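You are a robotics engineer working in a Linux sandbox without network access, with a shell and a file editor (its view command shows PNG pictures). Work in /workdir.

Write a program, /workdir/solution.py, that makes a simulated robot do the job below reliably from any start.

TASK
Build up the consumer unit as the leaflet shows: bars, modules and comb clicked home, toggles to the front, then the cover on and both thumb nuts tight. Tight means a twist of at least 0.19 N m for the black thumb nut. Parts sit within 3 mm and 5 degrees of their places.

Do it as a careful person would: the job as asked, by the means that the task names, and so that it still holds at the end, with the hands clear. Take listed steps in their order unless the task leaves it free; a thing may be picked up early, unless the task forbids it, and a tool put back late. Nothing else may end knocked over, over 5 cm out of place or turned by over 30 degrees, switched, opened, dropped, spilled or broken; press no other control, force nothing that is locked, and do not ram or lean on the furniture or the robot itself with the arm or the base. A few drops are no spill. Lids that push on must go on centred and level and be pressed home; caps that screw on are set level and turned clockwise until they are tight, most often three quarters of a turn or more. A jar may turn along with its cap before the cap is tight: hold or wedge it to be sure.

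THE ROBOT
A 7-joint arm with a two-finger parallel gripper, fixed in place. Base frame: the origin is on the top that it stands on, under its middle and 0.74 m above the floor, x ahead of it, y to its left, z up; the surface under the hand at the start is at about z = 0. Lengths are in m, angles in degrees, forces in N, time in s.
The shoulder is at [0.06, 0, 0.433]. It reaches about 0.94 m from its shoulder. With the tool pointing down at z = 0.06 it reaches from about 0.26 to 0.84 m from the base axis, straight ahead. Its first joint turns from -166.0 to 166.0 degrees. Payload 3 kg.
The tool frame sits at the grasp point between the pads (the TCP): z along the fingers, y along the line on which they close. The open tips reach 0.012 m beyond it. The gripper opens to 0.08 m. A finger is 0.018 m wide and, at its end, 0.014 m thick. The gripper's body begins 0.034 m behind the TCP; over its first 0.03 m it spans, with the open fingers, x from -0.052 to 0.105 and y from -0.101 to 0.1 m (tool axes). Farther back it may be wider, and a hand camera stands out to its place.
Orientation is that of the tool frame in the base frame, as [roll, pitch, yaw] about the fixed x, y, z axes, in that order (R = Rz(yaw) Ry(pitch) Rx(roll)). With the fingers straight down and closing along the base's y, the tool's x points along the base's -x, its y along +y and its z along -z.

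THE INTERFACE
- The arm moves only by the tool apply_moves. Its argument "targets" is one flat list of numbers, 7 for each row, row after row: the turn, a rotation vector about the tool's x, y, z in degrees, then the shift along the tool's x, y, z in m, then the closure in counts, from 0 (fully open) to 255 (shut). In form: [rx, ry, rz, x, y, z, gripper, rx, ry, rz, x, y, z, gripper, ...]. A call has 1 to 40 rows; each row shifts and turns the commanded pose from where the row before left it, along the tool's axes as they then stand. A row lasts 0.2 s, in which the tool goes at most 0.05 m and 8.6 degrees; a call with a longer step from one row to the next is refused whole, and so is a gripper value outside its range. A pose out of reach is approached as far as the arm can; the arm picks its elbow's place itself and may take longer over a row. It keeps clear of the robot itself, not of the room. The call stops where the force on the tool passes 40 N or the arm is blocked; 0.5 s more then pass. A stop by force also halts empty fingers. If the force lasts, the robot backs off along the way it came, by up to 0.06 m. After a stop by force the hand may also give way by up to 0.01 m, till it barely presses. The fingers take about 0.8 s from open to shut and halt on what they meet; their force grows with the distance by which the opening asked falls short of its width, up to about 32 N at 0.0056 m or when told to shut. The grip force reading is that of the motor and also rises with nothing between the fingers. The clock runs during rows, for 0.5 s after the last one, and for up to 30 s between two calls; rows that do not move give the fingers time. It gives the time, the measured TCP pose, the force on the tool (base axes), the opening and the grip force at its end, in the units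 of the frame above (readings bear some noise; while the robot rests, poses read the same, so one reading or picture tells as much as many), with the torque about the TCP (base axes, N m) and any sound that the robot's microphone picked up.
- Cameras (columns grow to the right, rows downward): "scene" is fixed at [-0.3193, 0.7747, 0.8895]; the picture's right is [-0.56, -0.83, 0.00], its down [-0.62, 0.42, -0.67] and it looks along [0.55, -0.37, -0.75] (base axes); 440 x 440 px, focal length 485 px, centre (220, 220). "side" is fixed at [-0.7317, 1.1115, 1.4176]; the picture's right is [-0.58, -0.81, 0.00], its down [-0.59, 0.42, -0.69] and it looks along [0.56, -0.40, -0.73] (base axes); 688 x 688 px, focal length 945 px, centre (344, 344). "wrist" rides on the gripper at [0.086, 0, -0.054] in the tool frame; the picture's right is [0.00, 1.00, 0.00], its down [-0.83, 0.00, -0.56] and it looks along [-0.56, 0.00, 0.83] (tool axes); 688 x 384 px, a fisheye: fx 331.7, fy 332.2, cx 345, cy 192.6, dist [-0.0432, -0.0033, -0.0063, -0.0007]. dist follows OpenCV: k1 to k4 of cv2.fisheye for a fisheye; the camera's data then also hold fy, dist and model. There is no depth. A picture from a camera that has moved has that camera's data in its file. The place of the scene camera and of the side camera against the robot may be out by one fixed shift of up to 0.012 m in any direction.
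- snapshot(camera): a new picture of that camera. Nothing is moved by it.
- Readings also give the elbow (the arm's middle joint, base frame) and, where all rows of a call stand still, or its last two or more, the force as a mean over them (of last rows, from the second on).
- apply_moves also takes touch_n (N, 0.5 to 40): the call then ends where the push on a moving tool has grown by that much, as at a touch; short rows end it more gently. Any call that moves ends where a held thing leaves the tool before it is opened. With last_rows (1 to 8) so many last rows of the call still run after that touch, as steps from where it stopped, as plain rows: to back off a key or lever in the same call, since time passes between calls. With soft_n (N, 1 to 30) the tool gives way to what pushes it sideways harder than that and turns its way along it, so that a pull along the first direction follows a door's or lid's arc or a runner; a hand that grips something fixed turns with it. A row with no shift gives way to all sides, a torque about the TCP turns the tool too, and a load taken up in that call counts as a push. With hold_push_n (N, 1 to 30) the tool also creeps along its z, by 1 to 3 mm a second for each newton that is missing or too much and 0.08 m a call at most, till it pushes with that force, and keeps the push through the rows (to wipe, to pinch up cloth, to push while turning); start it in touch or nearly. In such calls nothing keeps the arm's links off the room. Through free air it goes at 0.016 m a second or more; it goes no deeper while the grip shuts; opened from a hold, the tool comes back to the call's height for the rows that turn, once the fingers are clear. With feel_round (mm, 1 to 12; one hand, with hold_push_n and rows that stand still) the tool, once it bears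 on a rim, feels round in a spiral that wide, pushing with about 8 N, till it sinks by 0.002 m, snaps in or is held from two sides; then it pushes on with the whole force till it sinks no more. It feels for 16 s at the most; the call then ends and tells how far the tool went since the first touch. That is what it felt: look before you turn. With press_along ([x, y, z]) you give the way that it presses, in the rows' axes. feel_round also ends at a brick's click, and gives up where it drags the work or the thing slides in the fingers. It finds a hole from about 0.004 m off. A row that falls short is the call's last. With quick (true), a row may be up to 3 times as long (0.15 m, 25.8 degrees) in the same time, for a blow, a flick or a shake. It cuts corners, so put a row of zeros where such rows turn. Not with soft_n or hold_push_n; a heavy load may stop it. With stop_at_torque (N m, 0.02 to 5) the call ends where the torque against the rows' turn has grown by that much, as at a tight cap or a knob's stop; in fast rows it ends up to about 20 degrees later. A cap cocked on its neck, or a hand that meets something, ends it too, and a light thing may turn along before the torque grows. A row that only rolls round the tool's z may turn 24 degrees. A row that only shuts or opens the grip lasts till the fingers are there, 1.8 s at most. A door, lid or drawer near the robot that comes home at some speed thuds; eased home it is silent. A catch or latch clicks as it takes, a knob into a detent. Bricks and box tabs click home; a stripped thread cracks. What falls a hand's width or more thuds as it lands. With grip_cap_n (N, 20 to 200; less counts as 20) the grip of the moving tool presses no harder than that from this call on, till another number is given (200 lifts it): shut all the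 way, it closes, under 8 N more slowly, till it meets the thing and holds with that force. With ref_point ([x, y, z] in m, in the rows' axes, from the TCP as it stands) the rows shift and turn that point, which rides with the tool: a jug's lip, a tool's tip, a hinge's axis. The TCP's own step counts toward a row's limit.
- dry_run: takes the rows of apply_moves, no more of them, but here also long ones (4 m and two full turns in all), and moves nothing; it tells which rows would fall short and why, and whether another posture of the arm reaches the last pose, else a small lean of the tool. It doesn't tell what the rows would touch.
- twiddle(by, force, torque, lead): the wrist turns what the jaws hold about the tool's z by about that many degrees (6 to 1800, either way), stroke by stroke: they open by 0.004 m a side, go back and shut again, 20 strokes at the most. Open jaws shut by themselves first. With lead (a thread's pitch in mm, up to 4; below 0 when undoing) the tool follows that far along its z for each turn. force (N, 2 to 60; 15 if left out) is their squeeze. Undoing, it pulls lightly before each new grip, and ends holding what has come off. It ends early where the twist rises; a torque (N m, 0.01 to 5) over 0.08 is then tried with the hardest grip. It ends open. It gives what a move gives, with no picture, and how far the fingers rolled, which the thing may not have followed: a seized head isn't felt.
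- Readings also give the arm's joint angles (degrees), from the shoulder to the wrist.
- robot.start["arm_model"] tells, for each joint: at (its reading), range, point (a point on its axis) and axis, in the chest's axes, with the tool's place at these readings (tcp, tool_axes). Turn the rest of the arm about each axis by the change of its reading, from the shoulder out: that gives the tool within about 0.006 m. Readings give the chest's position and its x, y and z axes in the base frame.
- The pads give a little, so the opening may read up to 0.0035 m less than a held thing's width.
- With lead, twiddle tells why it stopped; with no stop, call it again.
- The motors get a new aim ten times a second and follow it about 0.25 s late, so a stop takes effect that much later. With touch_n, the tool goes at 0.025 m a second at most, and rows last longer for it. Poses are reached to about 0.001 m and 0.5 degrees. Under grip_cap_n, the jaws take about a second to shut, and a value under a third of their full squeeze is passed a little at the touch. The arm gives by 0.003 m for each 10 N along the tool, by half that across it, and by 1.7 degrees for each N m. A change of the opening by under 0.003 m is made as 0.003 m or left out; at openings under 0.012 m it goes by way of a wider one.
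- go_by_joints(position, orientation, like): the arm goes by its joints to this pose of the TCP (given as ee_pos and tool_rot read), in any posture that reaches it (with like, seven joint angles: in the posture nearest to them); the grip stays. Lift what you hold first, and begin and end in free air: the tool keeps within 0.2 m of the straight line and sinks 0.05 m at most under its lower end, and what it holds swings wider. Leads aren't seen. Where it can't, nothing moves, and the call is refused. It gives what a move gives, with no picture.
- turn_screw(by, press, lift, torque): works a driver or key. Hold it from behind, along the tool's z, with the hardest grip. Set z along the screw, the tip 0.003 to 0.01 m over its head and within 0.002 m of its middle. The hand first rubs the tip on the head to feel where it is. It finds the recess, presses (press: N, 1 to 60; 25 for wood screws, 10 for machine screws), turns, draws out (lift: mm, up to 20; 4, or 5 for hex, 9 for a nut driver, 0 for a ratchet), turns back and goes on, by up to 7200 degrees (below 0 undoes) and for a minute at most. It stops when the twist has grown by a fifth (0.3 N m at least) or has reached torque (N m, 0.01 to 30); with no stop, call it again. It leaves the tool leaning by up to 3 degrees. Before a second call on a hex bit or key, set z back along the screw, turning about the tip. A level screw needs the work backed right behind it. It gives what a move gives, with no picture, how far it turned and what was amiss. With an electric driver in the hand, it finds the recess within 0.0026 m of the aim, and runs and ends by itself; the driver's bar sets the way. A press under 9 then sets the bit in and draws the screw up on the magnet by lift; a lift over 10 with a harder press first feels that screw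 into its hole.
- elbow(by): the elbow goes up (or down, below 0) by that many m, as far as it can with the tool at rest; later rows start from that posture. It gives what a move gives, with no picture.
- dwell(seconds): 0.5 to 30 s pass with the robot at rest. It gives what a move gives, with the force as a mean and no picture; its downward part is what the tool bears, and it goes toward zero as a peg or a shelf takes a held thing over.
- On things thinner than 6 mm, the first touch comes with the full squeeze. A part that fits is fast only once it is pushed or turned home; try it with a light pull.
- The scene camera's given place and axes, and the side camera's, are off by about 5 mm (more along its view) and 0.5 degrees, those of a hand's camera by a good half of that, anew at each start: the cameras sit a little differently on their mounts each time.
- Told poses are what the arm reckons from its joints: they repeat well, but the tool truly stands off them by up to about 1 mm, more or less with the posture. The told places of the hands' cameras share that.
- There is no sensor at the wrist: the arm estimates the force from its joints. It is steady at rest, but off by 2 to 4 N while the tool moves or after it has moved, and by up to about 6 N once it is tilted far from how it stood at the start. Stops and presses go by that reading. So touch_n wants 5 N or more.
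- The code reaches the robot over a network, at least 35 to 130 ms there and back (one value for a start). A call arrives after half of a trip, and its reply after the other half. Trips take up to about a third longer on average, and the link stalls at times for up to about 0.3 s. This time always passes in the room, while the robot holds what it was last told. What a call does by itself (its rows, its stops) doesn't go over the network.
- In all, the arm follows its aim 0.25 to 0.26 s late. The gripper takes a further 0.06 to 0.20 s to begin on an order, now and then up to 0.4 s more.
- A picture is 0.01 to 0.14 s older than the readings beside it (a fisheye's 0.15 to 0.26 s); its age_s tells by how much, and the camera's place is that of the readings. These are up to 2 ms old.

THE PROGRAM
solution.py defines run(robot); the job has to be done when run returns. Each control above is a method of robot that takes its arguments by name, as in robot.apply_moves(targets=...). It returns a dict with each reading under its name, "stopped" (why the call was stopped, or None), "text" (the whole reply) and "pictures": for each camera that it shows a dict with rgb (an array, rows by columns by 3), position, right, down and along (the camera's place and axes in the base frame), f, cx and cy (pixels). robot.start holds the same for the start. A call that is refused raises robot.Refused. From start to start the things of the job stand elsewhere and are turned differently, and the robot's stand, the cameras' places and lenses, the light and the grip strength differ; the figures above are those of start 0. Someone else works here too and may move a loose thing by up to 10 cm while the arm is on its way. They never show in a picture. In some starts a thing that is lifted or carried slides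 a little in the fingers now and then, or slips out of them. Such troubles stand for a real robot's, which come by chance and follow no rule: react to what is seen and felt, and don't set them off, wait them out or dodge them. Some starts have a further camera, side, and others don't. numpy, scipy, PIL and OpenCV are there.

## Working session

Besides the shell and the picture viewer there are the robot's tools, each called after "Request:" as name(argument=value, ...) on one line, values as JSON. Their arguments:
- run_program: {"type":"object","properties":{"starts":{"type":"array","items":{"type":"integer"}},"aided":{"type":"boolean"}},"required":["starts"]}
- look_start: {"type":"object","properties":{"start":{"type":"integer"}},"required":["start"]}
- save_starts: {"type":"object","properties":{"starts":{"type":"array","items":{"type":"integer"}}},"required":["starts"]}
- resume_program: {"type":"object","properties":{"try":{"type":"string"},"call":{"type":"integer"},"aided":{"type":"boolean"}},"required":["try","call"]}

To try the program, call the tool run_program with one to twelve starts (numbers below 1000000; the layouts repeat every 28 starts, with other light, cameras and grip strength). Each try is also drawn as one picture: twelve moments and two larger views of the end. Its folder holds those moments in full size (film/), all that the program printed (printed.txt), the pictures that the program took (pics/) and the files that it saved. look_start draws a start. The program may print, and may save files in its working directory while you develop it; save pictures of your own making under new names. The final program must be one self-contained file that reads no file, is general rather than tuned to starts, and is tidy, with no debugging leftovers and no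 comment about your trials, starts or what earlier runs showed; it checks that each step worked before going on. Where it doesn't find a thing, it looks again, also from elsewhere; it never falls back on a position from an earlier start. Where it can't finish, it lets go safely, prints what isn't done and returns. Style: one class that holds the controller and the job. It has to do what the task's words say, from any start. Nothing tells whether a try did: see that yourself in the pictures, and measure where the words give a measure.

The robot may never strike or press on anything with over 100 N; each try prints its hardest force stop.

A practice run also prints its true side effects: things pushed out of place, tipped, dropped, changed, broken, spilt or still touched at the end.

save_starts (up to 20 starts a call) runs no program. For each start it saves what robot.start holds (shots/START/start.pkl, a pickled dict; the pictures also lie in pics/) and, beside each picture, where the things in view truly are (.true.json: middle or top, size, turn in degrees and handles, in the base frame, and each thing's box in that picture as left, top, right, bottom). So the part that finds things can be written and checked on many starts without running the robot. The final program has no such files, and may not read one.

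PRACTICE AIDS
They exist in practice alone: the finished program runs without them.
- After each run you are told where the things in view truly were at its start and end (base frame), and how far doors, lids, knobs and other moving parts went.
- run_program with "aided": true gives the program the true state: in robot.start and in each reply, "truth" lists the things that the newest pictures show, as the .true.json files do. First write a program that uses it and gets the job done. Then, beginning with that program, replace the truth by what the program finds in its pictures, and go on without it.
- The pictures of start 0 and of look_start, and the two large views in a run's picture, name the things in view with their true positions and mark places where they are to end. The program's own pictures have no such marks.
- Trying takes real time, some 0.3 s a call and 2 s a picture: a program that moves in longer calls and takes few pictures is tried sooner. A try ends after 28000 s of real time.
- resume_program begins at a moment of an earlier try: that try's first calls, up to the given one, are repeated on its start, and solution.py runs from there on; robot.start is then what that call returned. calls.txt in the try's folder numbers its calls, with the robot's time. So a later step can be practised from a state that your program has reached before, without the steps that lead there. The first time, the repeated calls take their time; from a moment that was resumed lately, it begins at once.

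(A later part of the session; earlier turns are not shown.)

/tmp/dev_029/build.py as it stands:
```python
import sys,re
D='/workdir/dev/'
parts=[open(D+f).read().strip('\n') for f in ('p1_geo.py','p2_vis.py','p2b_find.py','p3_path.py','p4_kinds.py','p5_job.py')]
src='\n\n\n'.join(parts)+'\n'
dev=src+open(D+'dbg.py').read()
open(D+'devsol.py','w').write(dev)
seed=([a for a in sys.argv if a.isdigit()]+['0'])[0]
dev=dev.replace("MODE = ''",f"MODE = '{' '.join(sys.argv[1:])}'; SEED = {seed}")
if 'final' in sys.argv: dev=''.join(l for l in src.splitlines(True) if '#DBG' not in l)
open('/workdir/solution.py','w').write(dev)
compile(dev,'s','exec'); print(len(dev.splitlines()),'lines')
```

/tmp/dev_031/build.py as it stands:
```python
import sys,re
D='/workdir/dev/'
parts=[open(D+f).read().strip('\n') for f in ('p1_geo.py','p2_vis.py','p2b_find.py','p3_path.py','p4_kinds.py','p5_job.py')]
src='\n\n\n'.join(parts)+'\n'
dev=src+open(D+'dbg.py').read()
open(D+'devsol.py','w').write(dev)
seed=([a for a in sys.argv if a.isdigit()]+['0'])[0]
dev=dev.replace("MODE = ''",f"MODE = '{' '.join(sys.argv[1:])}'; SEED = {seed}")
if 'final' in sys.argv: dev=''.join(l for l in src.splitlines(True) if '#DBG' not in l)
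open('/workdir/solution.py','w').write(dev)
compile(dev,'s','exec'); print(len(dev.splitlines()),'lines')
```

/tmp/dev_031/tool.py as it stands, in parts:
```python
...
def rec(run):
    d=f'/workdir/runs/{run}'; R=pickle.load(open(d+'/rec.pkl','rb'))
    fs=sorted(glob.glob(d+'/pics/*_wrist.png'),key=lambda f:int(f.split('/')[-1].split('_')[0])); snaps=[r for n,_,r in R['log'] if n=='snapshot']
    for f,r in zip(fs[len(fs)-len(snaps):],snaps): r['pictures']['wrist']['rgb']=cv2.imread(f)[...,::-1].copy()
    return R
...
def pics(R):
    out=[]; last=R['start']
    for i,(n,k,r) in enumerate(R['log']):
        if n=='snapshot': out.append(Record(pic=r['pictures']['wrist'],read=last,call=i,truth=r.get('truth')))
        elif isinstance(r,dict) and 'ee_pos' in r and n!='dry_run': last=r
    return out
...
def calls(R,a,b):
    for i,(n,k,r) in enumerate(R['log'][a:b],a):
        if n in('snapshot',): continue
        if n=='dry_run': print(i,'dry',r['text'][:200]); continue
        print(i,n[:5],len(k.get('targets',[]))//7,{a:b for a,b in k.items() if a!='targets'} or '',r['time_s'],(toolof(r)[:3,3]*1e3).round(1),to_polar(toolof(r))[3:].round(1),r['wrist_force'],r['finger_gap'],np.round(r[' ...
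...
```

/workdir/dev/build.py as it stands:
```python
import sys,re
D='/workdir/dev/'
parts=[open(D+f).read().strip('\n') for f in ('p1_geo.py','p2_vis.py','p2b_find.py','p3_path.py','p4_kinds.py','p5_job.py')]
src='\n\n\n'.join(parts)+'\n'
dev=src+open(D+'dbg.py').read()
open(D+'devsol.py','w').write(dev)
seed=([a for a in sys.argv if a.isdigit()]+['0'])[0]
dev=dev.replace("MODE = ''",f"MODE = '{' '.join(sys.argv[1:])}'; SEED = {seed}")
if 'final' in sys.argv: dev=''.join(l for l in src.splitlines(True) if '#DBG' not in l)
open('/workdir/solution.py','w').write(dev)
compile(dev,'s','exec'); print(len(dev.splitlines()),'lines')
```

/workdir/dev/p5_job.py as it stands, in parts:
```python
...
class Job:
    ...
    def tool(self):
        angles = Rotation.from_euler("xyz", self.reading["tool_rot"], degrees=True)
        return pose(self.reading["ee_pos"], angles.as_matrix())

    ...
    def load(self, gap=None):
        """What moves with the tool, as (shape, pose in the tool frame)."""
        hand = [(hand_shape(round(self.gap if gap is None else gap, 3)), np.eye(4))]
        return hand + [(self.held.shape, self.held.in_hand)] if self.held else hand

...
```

Request:
run_program(starts=[21,23,28,31,33])

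```text
start 21: the program ran to its end; ended at 3624 s after 1412 calls; force stops 0; side effects: cu comb was dropped, not set down; cu green1 was dropped, not set down; cu blue0 was dropped, not set down; cu yellow0 was dropped, not set down; cu earth was dropped, not set down; picture: runs/033_start21/film.png
truly, at the start (base frame, m): consumer unit middle [0.472, -0.042, 0.045], turned -137.0 degrees; white front cover middle [0.195, -0.283, 0.031], turned -44.0 degrees; main isolator middle [0.652, 0.098, 0.037], turned -140.0 degrees; trip module middle [0.679, 0.189, 0.037], turned -122.0 degrees; blue breaker middle [0.552, 0.19, 0.037], turned -135.0 degrees; blue breaker middle [0.667, 0.298, 0.037], turned -129.0 degrees; yellow breaker middle [0.576, 0.239, 0.037], turned -133.0 degrees; green breaker middle [0.575, 0.311, 0.037], turned -121.0 degrees; yellow breaker middle [0.791, 0.304, 0.037], turned -117.0 degrees; green breaker middle [0.793, 0.148, 0.037], turned -122.0 degrees; blank module middle [0.768, 0.246, 0.033], turned -147.0 degrees; blue neutral bar middle [0.326, 0.184, 0.013], turned -128.0 degrees; green earth bar middle [0.416, 0.146, 0.013], turned -141.0 degrees; orange busbar comb middle [0.209, 0.015, 0.02], turned -111.0 degrees; black thumb nut middle [0.182, -0.103, 0.008], turned -115.0 degrees; black thumb nut middle [0.31, -0.207, 0.008], turned -104.0 degrees
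truly, at the end (base frame, m): consumer unit middle [0.471, -0.042, 0.045], turned -137.0 degrees; white front cover middle [0.471, -0.043, 0.062], turned 43.0 degrees; main isolator middle [0.537, 0.019, 0.062], turned -137.0 degrees; trip module middle [0.737, 0.234, 0.019], turned -11.0 degrees; blue breaker middle [0.486, -0.029, 0.062], turned -137.0 degrees; blue breaker middle [0.472, -0.043, 0.062], turned -137.0 degrees; yellow breaker middle [0.457, -0.056, 0.062], turned -137.0 degrees; green breaker middle [0.442, -0.07, 0.062], turned -137.0 degrees; yellow breaker middle [0.427, -0.083, 0.062], turned -137.0 degrees; green breaker middle [0.413, -0.097, 0.062], turned -137.0 degrees; blank module middle [0.399, -0.111, 0.058], turned -137.0 degrees; blue neutral bar middle [0.556, -0.045, 0.043], turned -137.0 degrees; green earth bar middle [0.468, -0.127, 0.043], turned 43.0 degrees; orange busbar comb middle [0.425, -0.022, 0.05], turned -137.0 degrees; black thumb nut middle [0.581, 0.06, 0.083], turned 164.0 degrees; black thumb nut middle [0.361, -0.144, 0.083], turned -124.0 degrees
Setback: the hand cannot get at the trip module.
Setback: the hand cannot get at the trip module.
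Setback: the fingers closed to 0 mm on the blank module.
Setback: the hand cannot get at the trip module.
Setback: the fingers closed to 0 mm on the blank module.
Setback: the hand cannot get at the trip module.
Setback: the hand cannot get at the blank module.
SKIP the trip module could not be fitted
Setback: the hand cannot get at the blue breaker.
Setback: the hand cannot get at the blue breaker.
The consumer unit is built up.
time 3624.2 calls 1412 cpu 957 MB 481

start 23: the program ran to its end; ended at 6761 s after 2808 calls; force stops 7, the hardest at 162 N; side effects: cu cover was dropped, not set down; cu blue1 was dropped, not set down; cu main was dropped, not set down; cu neutral was dropped, not set down; picture: runs/033_start23/film.png
truly, at the start (base frame, m): consumer unit middle [0.452, -0.036, 0.045], turned -133.0 degrees; white front cover middle [0.247, -0.366, 0.031], turned -57.0 degrees; main isolator middle [0.653, 0.096, 0.037], turned -130.0 degrees; trip module middle [0.742, 0.135, 0.037], turned -131.0 degrees; blue breaker middle [0.519, 0.209, 0.037], turned -128.0 degrees; blue breaker middle [0.649, 0.32, 0.037], turned -136.0 degrees; yellow breaker middle [0.568, 0.227, 0.037], turned -135.0 degrees; green breaker middle [0.503, 0.303, 0.037], turned -114.0 degrees; yellow breaker middle [0.674, 0.362, 0.037], turned -129.0 degrees; green breaker middle [0.826, 0.149, 0.037], turned -147.0 degrees; blank module middle [0.763, 0.306, 0.033], turned -136.0 degrees; blue neutral bar middle [0.294, 0.136, 0.013], turned -170.0 degrees; green earth bar middle [0.357, 0.063, 0.013], turned -148.0 degrees; orange busbar comb middle [0.224, -0.049, 0.02], turned -143.0 degrees; black thumb nut middle [0.267, -0.163,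 0.008], turned -148.0 degrees; black thumb nut middle [0.352, -0.267, 0.008], turned -128.0 degrees
truly, at the end (base frame, m): consumer unit middle [0.453, -0.041, 0.045], turned -133.0 degrees; white front cover middle [0.45, 0.111, 0.073], turned -45.0 degrees; main isolator middle [0.515, 0.025, 0.062], turned -133.0 degrees; trip module middle [0.496, -0.013, 0.063], turned -134.0 degrees; blue breaker middle [0.468, -0.03, 0.063], turned -133.0 degrees; blue breaker middle [0.607, -0.147, 0.009], turned 48.0 degrees; yellow breaker middle [0.456, -0.072, 0.071], turned -133.0 degrees; green breaker middle [0.453, -0.097, 0.073], turned -134.0 degrees; yellow breaker middle [0.415, -0.088, 0.064], turned -133.0 degrees; green breaker middle [0.398, -0.099, 0.062], turned -133.0 degrees; blank module middle [0.385, -0.114, 0.058], turned -133.0 degrees; blue neutral bar middle [0.538, -0.038, 0.044], turned 47.0 degrees; green earth bar middle [0.491, 0.071, 0.028], turned -142.0 degrees; orange busbar comb middle [0.357, 0.036, 0.014], turned -131.0 degrees; black thumb nut middle [0.05, -0.4, 0.008], turned 79.0 degrees; black thumb nut middle [0.388, -0.282, 0.012], turned 175.0 degrees
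Setback: the hand stopped 9 mm and 0 degrees short.
Setback: the earth bar is nowhere to be seen.
Setback: the earth bar is nowhere to be seen.
Setback: the earth bar is nowhere to be seen.
Setback: the earth bar does not stay in sight.
Setback: the earth bar is nowhere to be seen.
Setback: the hand cannot get at the earth bar.
Setback: the earth bar does not stay in sight.
SKIP the earth bar could not be fitted
Setback: the hand cannot get at the main isolator.
Setback: the hand cannot get at the trip module.
Setback: the hand cannot get at the trip module.
Setback: the hand cannot get at the trip module.
Setback: the unit is nowhere to be seen.
Setback: the hand stopped 44 mm and 1 degrees short.
Setback: the hand stopped 52 mm and 15 degrees short.
Setback: the hand stopped 70 mm and 2 degrees short.
Setback: the hand stopped 60 mm and 1 degrees short.
Setback: the hand stopped 39 mm and 2 degrees short.
Setback: the hand stopped 48 mm and 1 degrees short.
SKIP the cover could not be fitted
Setback: the hand cannot get at the thumb nut.
Setback: the hand stopped 50 mm and 1 degrees short.
Setback: the hand cannot get at the thumb nut.
Setback: the hand cannot get at the thumb nut.
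Setback: the hand cannot get at the thumb nut.
Setback: the hand cannot get at the thumb nut.
Setback: the hand cannot get at the thumb nut.
Setback: the hand cannot get at the thumb nut.
Setback: the hand cannot get at the thumb nut.
SKIP the thumb nut could not be fitted
Setback: the hand cannot get at the thumb nut.
Setback: the hand cannot get at the thumb nut.
Setback: the hand cannot get at the thumb nut.
Setback: the hand cannot get at the thumb nut.
Setback: the hand cannot get at the thumb nut.
Setback: the hand cannot get at the thumb nut.
Setback: the hand cannot get at the thumb nut.
Setback: the hand cannot get at the thumb nut.
Setback: the hand cannot get at the thumb nut.
SKIP the thumb nut could not be fitted
The consumer unit is built up.
time 6760.9 calls 2808 cpu 1817 MB 523

start 28: the program ran to its end; ended at 3027 s after 1364 calls; force stops 0; side effects: cu trip was dropped, not set down; cu yellow1 was dropped, not set down; cu green1 was dropped, not set down; cu earth was dropped, not set down; picture: runs/033_start28/film.png
truly, at the start (base frame, m): consumer unit middle [0.334, 0.3, 0.045], turned -94.0 degrees; white front cover middle [0.375, -0.052, 0.031], turned 1.0 degrees; main isolator middle [0.362, 0.546, 0.037], turned -98.0 degrees; trip module middle [0.412, 0.609, 0.037], turned -92.0 degrees; blue breaker middle [0.216, 0.532, 0.037], turned -91.0 degrees; blue breaker middle [0.141, 0.636, 0.037], turned -105.0 degrees; yellow breaker middle [0.248, 0.583, 0.037], turned -84.0 degrees; green breaker middle [0.243, 0.671, 0.037], turned -110.0 degrees; yellow breaker middle [0.167, 0.733, 0.037], turned -77.0 degrees; green breaker middle [0.424, 0.662, 0.037], turned -92.0 degrees; blank module middle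 [0.347, 0.751, 0.033], turned -59.0 degrees; blue neutral bar middle [0.181, 0.438, 0.013], turned -76.0 degrees; green earth bar middle [0.159, 0.312, 0.013], turned -105.0 degrees; orange busbar comb middle [0.17, 0.162, 0.02], turned -95.0 degrees; black thumb nut middle [0.296, 0.074, 0.008], turned -91.0 degrees; black thumb nut middle [0.441, 0.078, 0.008], turned -78.0 degrees
truly, at the end (base frame, m): consumer unit middle [0.334, 0.299, 0.045], turned -94.0 degrees; white front cover middle [0.335, 0.298, 0.062], turned 86.0 degrees; main isolator middle [0.341, 0.389, 0.062], turned -94.0 degrees; trip module middle [0.338, 0.35, 0.062], turned -94.0 degrees; blue breaker middle [0.336, 0.319, 0.062], turned -94.0 degrees; blue breaker middle [0.334, 0.299, 0.062], turned -94.0 degrees; yellow breaker middle [0.333, 0.279, 0.062], turned -94.0 degrees; green breaker middle [0.331, 0.259, 0.062], turned -94.0 degrees; yellow breaker middle [0.33, 0.239, 0.062], turned -94.0 degrees; green breaker middle [0.328, 0.219, 0.062], turned -94.0 degrees; blank module middle [0.327, 0.199, 0.058], turned -94.0 degrees; blue neutral bar middle [0.398, 0.354, 0.043], turned 86.0 degrees; green earth bar middle [0.389, 0.235, 0.043], turned -94.0 degrees; orange busbar comb middle [0.286, 0.283, 0.05], turned -95.0 degrees; black thumb nut middle [0.345, 0.449, 0.083], turned -173.0 degrees; black thumb nut middle [0.51, 0.237, 0.008], turned -87.0 degrees
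Setback: the fingers closed to 0 mm on the earth bar.
Setback: the hand cannot get at the main isolator.
Setback: the hand stopped 32 mm and 1 degrees short.
Setback: the hand stopped 29 mm and 0 degrees short.
Setback: the hand stopped 21 mm and 1 degrees short.
Setback: the hand stopped 14 mm and 0 degrees short.
Setback: the hand cannot get at the thumb nut.
solution.py:1134: RuntimeWarning: invalid value encountered in arccos
  note("  search", thing.name, [(round(float(f[0]), 2), flat(f[1]), round(np.degrees(np.arccos(min(1, f[1][2, 2])))), f[2].rank) for f in sorted(fits[1:], key=lambda f: -f[0])[:3]])  #DBG
hing, views, 0.2, fallen=True)
  File "solution.py", line 1140, in locate
    merit, T, rest = self.search(thing, views, region, fallen)
                     ~~~~~~~~~~~^^^^^^^^^^^^^^^^^^^^^^^^^^^^^^
  File "solution.py", line 1134, in search
    note("  search", thing.name, [(round(float(f[0]), 2), flat(f[1]), round(np.degrees(np.arccos(min(1, f[1][2, 2])))), f[2].rank) for f in sorted(fits[1:], key=lambda f: -f[0])[:3]])  #DBG
                                                                      ~~~~~^^^^^^^^^^^^^^^^^^^^^^^^^^^^^^^^^^^^^^^^^^^
ValueError: cannot convert float NaN to integer

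time None calls 1364 cpu 654 MB 494

start 31: the program ran to its end; ended at 10105 s after 3981 calls; force stops 0; side effects: cu blue0 was dropped, not set down; cu yellow0 was dropped, not set down; cu blue1 was dropped, not set down; picture: runs/033_start31/film.png
truly, at the start (base frame, m): consumer unit middle [0.439, -0.023, 0.045], turned -132.0 degrees; white front cover middle [0.246, -0.366, 0.031], turned -47.0 degrees; main isolator middle [0.674, 0.091, 0.037], turned -131.0 degrees; trip module middle [0.714, 0.164, 0.037], turned -127.0 degrees; blue breaker middle [0.51, 0.248, 0.037], turned -136.0 degrees; blue breaker middle [0.534, 0.358, 0.037], turned -117.0 degrees; yellow breaker middle [0.511, 0.301, 0.037], turned -131.0 degrees; green breaker middle [0.655, 0.283, 0.037], turned -114.0 degrees; yellow breaker middle [0.682, 0.341, 0.037], turned -123.0 degrees; green breaker middle [0.777, 0.083, 0.037], turned -114.0 degrees; blank module middle [0.854, 0.179, 0.033], turned -169.0 degrees; blue neutral bar middle [0.434, 0.195, 0.013], turned -136.0 degrees; green earth bar middle [0.334, 0.118, 0.013], turned -108.0 degrees; orange busbar comb middle [0.223, 0.01, 0.02], turned -152.0 degrees; black thumb nut middle [0.207, -0.129, 0.008], turned -171.0 degrees; black thumb nut middle [0.326, -0.276, 0.008], turned -146.0 degrees
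truly, at the end (base frame, m): consumer unit middle [0.428, -0.016, 0.045], turned -123.0 degrees; white front cover middle [0.429, -0.017, 0.062], turned 57.0 degrees; main isolator middle [0.477, 0.059, 0.062], turned -123.0 degrees; trip module middle [0.289, 0.199, 0.037], turned -131.0 degrees; blue breaker middle [0.41, 0.279, 0.037], turned -168.0 degrees; blue breaker middle [0.609, 0.2, 0.037], turned 148.0 degrees; yellow breaker middle [0.13, -0.521, 0.037], turned -168.0 degrees; green breaker middle [0.384, -0.083, 0.062], turned -123.0 degrees; yellow breaker middle [0.682, 0.341, 0.037], turned -123.0 degrees; green breaker middle [0.777, 0.083, 0.037], turned -114.0 degrees; blank module middle [0.373, -0.1, 0.058], turned -123.0 degrees; blue neutral bar middle [0.511, 0.001, 0.043], turned -123.0 degrees; green earth bar middle [0.452, -0.045, 0.022], turned -123.0 degrees; orange busbar comb middle [0.378, -0.007, 0.05], turned -123.0 degrees; black thumb nut middle [0.346, -0.142, 0.083], turned -126.0 degrees; black thumb nut middle [0.51, 0.109, 0.083], turned 51.0 degrees
d cannot get at the earth bar.
SKIP the earth bar could not be fitted
Setback: the trip module does not click home.
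Setback: the trip module does not click home.
Setback: the trip module does not click home.
Setback: the trip module does not click home.
Setback: the trip module does not click home.
Setback: the trip module does not click home.
SKIP the trip module could not be fitted
Setback: the hand cannot get at the blue breaker.
Setback: the blue breaker does not click home.
Setback: the blue breaker does not click home.
Setback: the blue breaker does not click home.
Setback: the blue breaker does not click home.
Setback: the blue breaker does not click home.
Setback: the blue breaker does not click home.
Setback: the blue breaker does not click home.
SKIP the blue breaker could not be fitted
Setback: the blue breaker does not click home.
Setback: the blue breaker does not click home.
Setback: the blue breaker does not click home.
Setback: the blue breaker does not click home.
Setback: the blue breaker does not click home.
Setback: the blue breaker does not click home.
Setback: the blue breaker does not click home.
SKIP the blue breaker could not be fitted
Setback: the yellow breaker does not click home.
Setback: the yellow breaker does not click home.
Setback: the yellow breaker does not click home.
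Setback: the yellow breaker does not click home.
Setback: the yellow breaker does not click home.
Setback: the yellow breaker does not click home.
SKIP the yellow breaker could not be fitted
Setback: the green breaker does not click home.
Setback: the green breaker does not click home.
Setback: the green breaker does not click home.
Setback: the green breaker does not click home.
Setback: the green breaker does not click home.
Setback: the green breaker does not click home.
Setback: the green breaker does not click home.
Setback: the green breaker does not click home.
SKIP the green breaker could not be fitted
Setback: the yellow breaker does not click home.
Setback: the yellow breaker does not click home.
Setback: the yellow breaker does not click home.
Setback: the yellow breaker does not click home.
Setback: the yellow breaker does not click home.
Setback: the yellow breaker does not click home.
Setback: the yellow breaker does not click home.
Setback: the yellow breaker does not click home.
Setback: the yellow breaker does not click home.
SKIP the yellow breaker could not be fitted
The consumer unit is built up.
time 10105.0 calls 3981 cpu 1622 MB 417

start 33: the program ran to its end; ended at 2007 s after 912 calls; force stops 1, the hardest at 42 N; side effects: none; picture: runs/033_start33/film.png
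truly, at the start (base frame, m): consumer unit middle [0.359, 0.295, 0.045], turned -90.0 degrees; white front cover middle [0.496, -0.069, 0.031], turned -2.0 degrees; main isolator middle [0.353, 0.527, 0.037], turned -93.0 degrees; trip module middle [0.377, 0.598, 0.037], turned -86.0 degrees; blue breaker middle [0.204, 0.517, 0.037], turned -87.0 degrees; blue breaker middle [0.115, 0.644, 0.037], turned -96.0 degrees; yellow breaker middle [0.236, 0.561, 0.037], turned -97.0 degrees; green breaker middle [0.262, 0.622, 0.037], turned -91.0 degrees; yellow breaker middle [0.17, 0.7, 0.037], turned -111.0 degrees; green breaker middle [0.422, 0.671, 0.037], turned -76.0 degrees; blank module middle [0.494, 0.724, 0.033], turned -96.0 degrees; blue neutral bar middle [0.231, 0.375, 0.013], turned -93.0 degrees; green earth bar middle [0.163, 0.388, 0.013], turned -75.0 degrees; orange busbar comb middle [0.194, 0.178, 0.02], turned -101.0 degrees; black thumb nut middle [0.257, 0.029, 0.008], turned -110.0 degrees; black thumb nut middle [0.393, 0.05, 0.008], turned -77.0 degrees
truly, at the end (base frame, m): consumer unit middle [0.359, 0.295, 0.045], turned -90.0 degrees; white front cover middle [0.359, 0.295, 0.062], turned 90.0 degrees; main isolator middle [0.358, 0.385, 0.062], turned -90.0 degrees; trip module middle [0.359, 0.345, 0.062], turned -90.0 degrees; blue breaker middle [0.359, 0.315, 0.062], turned -90.0 degrees; blue breaker middle [0.359, 0.295, 0.062], turned -90.0 degrees; yellow breaker middle [0.359, 0.275, 0.062], turned -90.0 degrees; green breaker middle [0.359, 0.255, 0.062], turned -90.0 degrees; yellow breaker middle [0.359, 0.235, 0.062], turned -90.0 degrees; green breaker middle [0.359, 0.215, 0.062], turned -90.0 degrees;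 blank module middle [0.359, 0.195, 0.058], turned -90.0 degrees; blue neutral bar middle [0.419, 0.355, 0.043], turned -90.0 degrees; green earth bar middle [0.419, 0.235, 0.043], turned -90.0 degrees; orange busbar comb middle [0.312, 0.275, 0.05], turned -90.0 degrees; black thumb nut middle [0.358, 0.445, 0.083], turned -145.0 degrees; black thumb nut middle [0.359, 0.145, 0.083], turned -81.0 degrees
The consumer unit is built up.
time 2006.6 calls 912 cpu 293 MB 366
```

```bash
cd /workdir; python3 dev/build.py; python3 dev/ch.py $(ls runs | grep ^033) | grep -E '^##|!|STRAI|DRAG|GONE' | cut -c1-900; grep -c CHAOS runs/033*/notes.txt
```

```text
1830 lines
## 033_start21
trip module@548: g60/0>seat DROP <p52 0.69 701,230,19 t90 r1> !cannot get at ! <p55 0.7 702,229,19 t90 r1> blue :g60/0>z0 DROP <p59 0.56 544,190,19 t90 r3> GONE BLUE BREAKER 0.1 1.0 GONE YELLOW BREAKER 0.12 1.0 !cannot get at ! <p71 0.7 702,229,19 t90 r1> blank:g60/0>z0 !fingers closed to 0 mm on ! <p75 0.69 701,229,19 t90 r1> !cannot get at ! <p78 0.69 701,229,19 t90 r1> GONE YELLOW BREAKER 0.1 1.0 blank:g60/15>z0 !fingers closed to 0 mm on ! <p85 0.69 702,230,19 t90 r1> !cannot get at ! <p88 0.69 701,229,19 t90 r1> blank:g33/15>z0 !cannot get at ! SKIP THE TRIP MODULE COULD NOT B
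blue breaker@1118: !cannot get at ! <p95 0.57 544,190,16 t88 r3> yello:g60/1>z0 DROP <p99 0.51 571,269,9 t90 r1> g76/14>z9 DROP <p106 0.58 605,182,9 t90 r1> g76/0>z9 g60/25>z0 g60/0>seat DROP <p114 0.64 427,189,9 t90 r1> g60/0>z9 g60/25>z0 g60/0>seat
blue breaker@1601: !cannot get at ! <p125 0.53 606,293,55 t135 r3> green:g52/0>z0 DROP <p129 0.55 498,293,46 t113 r2> g76/0>z9 g60/30>z0 DROP <p138 0.65 346,264,9 t90 r1> g60/25>z0 g60/0>seat
## 033_start23
earth bar@415: g30/0>seat DROP <p46 0.31 493,303,48 t79 r3> g42/33>z45 !stopped 9 mm and 0 degrees s! <p50 0.2 482,83,47 t47 r3> g42/10>z45 !is nowhere to be seen! <p144 0.16 816,153,51 t91 r3> g42/4>z45 !is nowhere to be seen! <p181 0.1 812,152,45 t90 r1> !is nowhere to be seen! <p199 0.15 824,158,42 t121 r3> g24/32>z45 !does not stay in sight! <p332 0.19 827,142,43 t103 r3> g42/21>z45 !is nowhere to be seen! <p369 0.16 823,144,59 t126 r3> g42/37>z45 !cannot get at ! <p406 0.16 830,141,41 t104 r3> STRAIGHTENING [-33.1, -15.8, -61 g42/20>z45 !does not stay in sight! SKIP THE EARTH BAR COULD NOT BE 
main isolator@3921: <p537 0.52 653,96,0 t0 r0> g60/0>seat DROP <p540 0.44 716,34,19 t90 r3> !cannot get at ! <p543 0.45 716,34,19 t90 r3> trip :g60/0>z0 g60/0>z19 DROP <p549 0.5 677,25,19 t90 r1> g60/25>z0 g60/0>seat
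trip module@4283: g60/0>seat DROP <p563 0.68 443,200,19 t90 r1> !cannot get at ! <p566 0.64 443,200,19 t90 r1> blue :g60/0>z0 DROP <p570 0.46 546,205,61 t133 r2> !cannot get at ! <p576 0.66 440,201,19 t90 r1> blue :g25/23>z41 !cannot get at ! <p581 0.66 440,201,19 t90 r1> green:g60/0>z0 DROP <p585 0.58 583,322,9 t90 r1> g76/0>z19 g60/40>z0 g60/0>seat
green breaker@5304: GONE EARTH BAR 0.1 0.62 g33/0>z0 DROP <p658 0.53 661,262,9 t90 r1> GONE BLANK MODULE 0.07 1.0 g60/0>z9 g60/25>z0 g60/0>seat
cover@5798: thumb:g41/10>z0 thumb:g41/0>z0 DROP <p690 0.33 388,-291,13 t90 r1> g27/0>seat DROP <p697 0.61 326,-303,16 t12 r3> g27/12>seat STRAIGHTENING [-34.1, -15.9, -60 !unit is nowhere to be seen! STOPPED: STOPPED IN ROW 4: THE F !stopped 44 mm and 1 degrees ! STOPPED: STOPPED IN ROW 4: THE F !stopped 52 mm and 15 degrees! STOPPED: STOPPED IN ROW 4: THE F !stopped 70 mm and 2 degrees ! STOPPED: STOPPED IN ROW 4: THE F !stopped 60 mm and 1 degrees ! STOPPED: STOPPED IN ROW 5: THE F !stopped 39 mm and 2 degrees ! STOPPED: STOPPED IN ROW 4: THE F !stopped 48 mm and 1 degrees ! SKIP THE COVER COULD NOT BE FITT STOPPED: STOPPED IN ROW 5: THE F
thumb nut@6262: !cannot get at ! <p727 0.11 387,-290,13 t90 r1> DRAG THUMB NUT [  0.43 -40.73    !stopped 50 mm and 1 degrees ! <p745 0.33 386,-290,13 t90 r1> !cannot get at ! <p748 0.38 387,-290,13 t90 r1> !cannot get at ! <p751 0.4 387,-290,13 t90 r1> !cannot get at ! <p754 0.36 388,-291,13 t90 r1> !cannot get at ! <p757 0.38 387,-290,13 t90 r1> !cannot get at ! <p760 0.36 387,-290,13 t90 r1> !cannot get at ! <p763 0.39 387,-291,13 t90 r1> !cannot get at ! SKIP THE THUMB NUT COULD NOT BE 
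thumb nut@6561: !cannot get at ! <p766 0.38 388,-291,13 t90 r1> !cannot get at ! <p769 0.38 387,-290,13 t90 r1> !cannot get at ! <p772 0.37 387,-291,13 t90 r1> !cannot get at ! <p775 0.35 388,-291,13 t90 r1> !cannot get at ! <p778 0.37 386,-291,13 t90 r1> !cannot get at ! <p781 0.39 388,-291,13 t90 r1> !cannot get at ! <p784 0.38 387,-290,13 t90 r1> !cannot get at ! <p787 0.37 387,-290,13 t90 r1> !cannot get at ! SKIP THE THUMB NUT COULD NOT BE 
## 033_start28
earth bar@290: g30/0>seat DROP <p34 0.6 195,398,7 t90 r2> g42/0>z7 !fingers closed to 0 mm on ! <p38 0.59 124,432,7 t90 r2> g42/0>z7 g42/25>z45 g30/45>z0 g30/0>seat
main isolator@563: g60/0>seat DROP <p53 0.49 298,581,19 t90 r1> !cannot get at ! <p56 0.48 299,581,19 t90 r1> yello:g60/0>z0 g76/0>z19 g60/40>z0 g60/0>seat
green breaker@1700: g60/0>seat DROP <p138 0.5 505,519,9 t90 r1> g68/35>z9 !stopped 32 mm and 1 degrees ! <p142 0.51 506,519,9 t90 r1> g68/35>z9 !stopped 29 mm and 0 degrees ! <p146 0.5 505,519,9 t90 r1> g68/35>z9 !stopped 21 mm and 1 degrees ! <p150 0.51 505,518,9 t90 r1> g68/35>z9 !stopped 14 mm and 0 degrees ! <p154 0.5 505,519,9 t90 r1> g68/35>z9 g60/25>z0 g60/0>seat
cover@2259: thumb:g41/5>z0 DROP <p184 0.32 440,78,-1 t10 r3> thumb:g41/13>z0 GONE THUMB NUT 0.03 0.95 STRAIGHTENING [-37.3, -8.4, 66.9 STRAIGHTENING [-43.1, 7.3, 70.5, g27/0>seat
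thumb nut@2890: GONE THUMB NUT 0.03 1.0 g41/1>z16 !cannot get at ! <p231 0.43 553,292,13 t90 r1> DRAG THUMB NUT [  0.57  31.31    g41/19>z13 DROP TRACEBACK (MOST RECENT CALL LAST
## 033_start31
earth bar@146: g30/0>seat DROP <p25 0.39 472,-61,21 t94 r3> !cannot get at ! <p28 0.4 472,-61,21 t95 r3> !cannot get at ! <p31 0.39 472,-61,21 t94 r3> !cannot get at ! <p34 0.39 472,-61,22 t94 r3> !cannot get at ! <p37 0.39 472,-61,21 t92 r3> !cannot get at ! <p40 0.38 471,-61,20 t91 r3> !cannot get at ! <p43 0.38 472,-61,19 t87 r3> !cannot get at ! <p46 0.39 472,-61,21 t93 r3> !cannot get at ! SKIP THE EARTH BAR COULD NOT BE 
trip module@594: g60/0>seat DROP <p62 0.71 618,205,19 t90 r1> g60/25>z0 g60/0>seat DROP <p68 0.7 342,180,41 t90 r1> g53/25>z0 g60/0>seat DROP <p74 0.73 298,366,19 t90 r1> g60/0>z19 g60/25>z0 g60/0>seat !does not click home! <p93 0.71 330,240,0 t0 r0> g60/0>seat !does not click home! <p107 0.69 331,240,0 t0 r0> g60/0>seat !does not click home! <p121 0.72 330,241,0 t0 r0> g60/0>seat !does not click home! <p140 0.67 370,199,0 t0 r0> g60/0>seat !does not click home! <p153 0.71 370,280,0 t0 r0> g60/0>seat !does not click home! SKIP THE TRIP MODULE COULD NOT B
blue breaker@2087: <p166 0.67 510,248,0 t0 r0> g60/0>seat DROP <p169 0.61 466,282,9 t90 r1> !cannot get at ! <p172 0.63 466,281,9 t90 r1> trip :g60/0>z0 g60/0>z9 g60/25>z0 g60/0>seat !does not click home! <p193 0.54 370,320,0 t0 r0> g60/0>seat !does not click home! <p208 0.61 370,320,0 t0 r0> g60/0>seat !does not click home! <p222 0.58 370,320,0 t0 r0> g60/0>seat !does not click home! <p237 0.58 371,320,0 t0 r0> g60/0>seat !does not click home! <p250 0.58 410,279,0 t0 r0> g60/0>seat !does not click home! <p265 0.61 410,279,0 t0 r0> g60/0>seat !does not click home! SKIP THE BLUE BREAKER COULD NOT 
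blue breaker@3423: <p279 0.65 534,358,0 t0 r0> g60/0>seat DROP <p282 0.62 477,390,9 t90 r1> g60/25>z0 g60/0>seat !does not click home! <p298 0.55 570,200,0 t0 r0> g60/0>seat DROP <p302 0.59 609,179,9 t90 r1> g60/15>z9 g60/40>z0 g60/0>seat !does not click home! <p318 0.56 571,199,0 t0 r0> g60/0>seat !does not click home! <p333 0.55 569,200,0 t0 r0> g60/0>seat !does not click home! <p347 0.57 571,200,0 t0 r0> g60/0>seat !does not click home! <p365 0.58 570,201,0 t0 r0> g60/0>seat !does not click home! <p378 0.56 610,200,0 t0 r0> g60/0>seat !does not click home! SKIP THE BLUE BREAKER COULD NOT 
yellow breaker@4800: <p388 0.63 510,300,0 t0 r0> g60/0>seat !does not click home! <p399 0.5 530,239,0 t0 r0> g60/0>seat DROP <p403 0.54 481,313,9 t90 r1> g60/0>z9 g60/40>z0 DROP <p409 0.56 512,371,9 t90 r1> g60/40>z0 g60/0>seat !does not click home! <p423 0.49 532,240,0 t0 r0> g60/0>seat DROP <p427 0.46 631,308,32 t111 r3> g60/11>z9 g60/25>z0 g60/0>seat !does not click home! <p444 0.51 530,280,0 t0 r0> g60/0>seat !does not click home! <p458 0.51 531,280,0 t0 r0> g60/0>seat !does not click home! <p472 0.49 530,279,0 t0 r0> g60/0>seat !does not click home! SKIP THE YELLOW BREAKER COULD NO
green breaker@6151: <p487 0.67 659,283,0 t0 r0> g60/0>seat DROP <p490 0.61 586,297,9 t90 r1> g76/5>z9 g60/40>z0 g60/0>seat !does not click home! <p508 0.56 50,-441,0 t0 r0> g60/0>seat !does not click home! <p521 0.52 49,-440,0 t0 r0> g60/0>seat !does not click home! <p536 0.54 48,-440,0 t0 r0> g60/0>seat !does not click home! <p550 0.54 50,-440,0 t0 r0> g60/0>seat !does not click home! <p564 0.53 49,-440,0 t0 r0> g60/0>seat !does not click home! <p577 0.55 49,-440,0 t0 r0> g60/0>seat !does not click home! <p589 0.53 9,-400,0 t0 r0> g60/0>seat !does not click home! SKIP THE GREEN BREAKER COULD NOT
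yellow breaker@7630: <p601 0.66 531,281,0 t0 r0> g60/0>seat !does not click home! <p613 0.43 531,320,0 t0 r0> g60/0>seat !does not click home! <p627 0.49 531,320,0 t0 r0> g60/0>seat !does not click home! <p639 0.48 531,360,0 t0 r0> g60/0>seat !does not click home! <p654 0.45 129,-521,0 t0 r0> g60/0>seat !does not click home! <p667 0.46 531,360,0 t0 r0> g60/0>seat !does not click home! <p679 0.48 529,359,0 t0 r0> g60/0>seat !does not click home! <p692 0.49 531,361,0 t0 r0> g60/0>seat !does not click home! <p704 0.46 130,-521,0 t0 r0> g60/0>seat !does not click home! SKIP THE YELLOW BREAKER COULD NO
## 033_start33
runs/033_start21/notes.txt:18
runs/033_start23/notes.txt:15
runs/033_start28/notes.txt:13
runs/033_start31/notes.txt:16
runs/033_start33/notes.txt:8
```

```bash
cd /workdir && grep -n "pic 697 " -A44 runs/033_start23/notes.txt | grep -v "\[pic" | cut -c1-230; cat > /tmp/a.py <<'E'
exec(open('/workdir/dev/tool.py').read())
R=pickle.load(open('/workdir/runs/033_start23/rec.pkl','rb')); P=pics(R)
calls(R,P[698].call,P[699].call+2)
E
python3 /tmp/a.py | cut -c1-250
```

```text
1360-  search cover [(0.61, (326, -303, 16, 122), 12, 3), (0.61, (326, -303, 16, 122), 12, 3), (0.61, (326, -303, 16, 122), 12, 3)]
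1361-  search thumb nut [(0.03, (381, -312, 13, -146), 90, 1), (0.02, (378, -310, 13, -95), 90, 1), (0.0, (363, -273, 13, 54), 90, 1)]
1362-  plan thumb nut -0.35 [  0.4  -91.43   0.01  47.62   0.    -0.  ] 0.041 seat [ 0.  0. 20.] [ 0.  0. 20.]
1363-  plan cover 0.27 [  0.4  -58.11   0.06   0.44  11.53   4.95] 0.027 seat [ 0.  0. 20.] [ 0.  0. 20.]
1365-  search cover [(0.61, (326, -303, 16, 122), 12, 3), (0.6, (326, -303, 16, 122), 12, 3), (0.59, (326, -303, 16, -58), 12, 3)]
1366-  plan cover -0.74 [  0.4  -58.1    0.06   0.44  11.49   4.9 ] 0.027 seat [ 0.  0. 20.] [ 0.  0. 20.]
1368-   in hand [ 0.03  0.64 -0.35 -0.34  0.02 -0.21] 0.72 
1369-   unit [ 0.29  0.42 -0.   -0.   -0.   -0.03] 0.32
1373-  search unit [(0.04, (513, -264, 0, 76), 0, 0), (0.04, (513, -266, 0, -96), 0, 0), (0.04, (452, -37, 0, -134), 0, 0)]
1381-straightening [-34.1, -15.9, -60.0, 138.6, -17.7, 50.7, -76.8] [-34.1, -15.9, -60.1, 138.6, -17.7, 50.7, -76.7] (19, -468, 360, 175)
1382-straightened [-35.3, 3.6, -44.1, 146.8, 4.9, 30.8, -93.6] None
1388-  search unit [(0.12, (-98, -23, 0, -180), 0, 0), (0.07, (-103, -23, 0, -5), 0, 0), (0.04, (-80, -26, 0, 11), 0, 0)]
1392-  search unit [(0.03, (-99, -10, 0, 164), 0, 0), (0.02, (-102, -14, 0, -5), 0, 0), (0.02, (-93, -23, 0, 7), 0, 0)]
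1393-SETBACK the unit is nowhere to be seen
1394-== ('cover', (0, 0, 30.5)) 3 6169.9 [-80.5, -20.6, -21.2, 159.2, -11.2, 40.8, -161.9]
1395-   call 2523 cpu 1701
1397-   in hand [-0.15 -0.3   0.2   0.39 -0.12  0.18] 0.13 0.13
1398-   stopped: stopped in row 4: the force on the tool passed its limit at 162 N (the readings are from after the stop); the  [-2.5, 3.1, 2.8]
1399-SETBACK the hand stopped 44 mm and 1 degrees short
1400-== ('cover', (0, 0, 30.5)) 4 6191.2 [-25.9, 16.1, 22.6, 158.3, -30.5, 12.9, 25.9]
1401-   call 2529 cpu 1704
1403-   in hand [-2.78  0.04 -0.54 -0.06 27.04  0.06] 0.14 0.14
2451 dry every row is in reach
2452 apply 1  6003.6 [ 270.3 -337.1  123.6] [ 0.4 11.7  4.8] [1.0, 0.7, -0.1] 0.0269 [-38  21 -17 147  49  24 -43]  
2453 apply 8 {'touch_n': 12} 6007.2 [ 269.3 -337.2   62.9] [ 0.4 11.6  5.2] [1.8, 0.5, -0.4] 0.0269 [-44  33  -9 141  59  20 -53]  
2454 apply 1  6008.4 [ 269.3 -337.2   63. ] [ 0.5 11.6  5.2] [1.8, -0.1, -0.6] 0.0118 [-44  33  -9 141  59  20 -53]  
2455 apply 7  6010.4 [ 270.2 -337.7  173.4] [ 0.3 11.   4.9] [2.0, 0.2, -4.4] 0.0118 [-34  12 -24 151  35  28 -32]  
2456 elbow 0 {'by': 0.3} 6011.3 [ 270.3 -337.8  173.3] [ 0.3 11.   4.9] [2.0, 0.4, -4.3] 0.0118 [-34  12 -24 151  35  28 -32]  {'out of reach, approached as far as the arm can': 'row 1'}
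2457 apply 30  6018.0 [492.7 -75.4 183.3] [56.1 -4.3  2.8] [2.2, 1.1, -3.4] 0.0118 [ -4  12  -6 147  -7  24 -48]  
2459 apply 14  6022.3 [478.5 -17.3 249.5] [-20.8  -1.6   1.5] [1.4, 1.5, -3.1] 0.0118 [  5  -2  -7 152  -4  31  24]  
```

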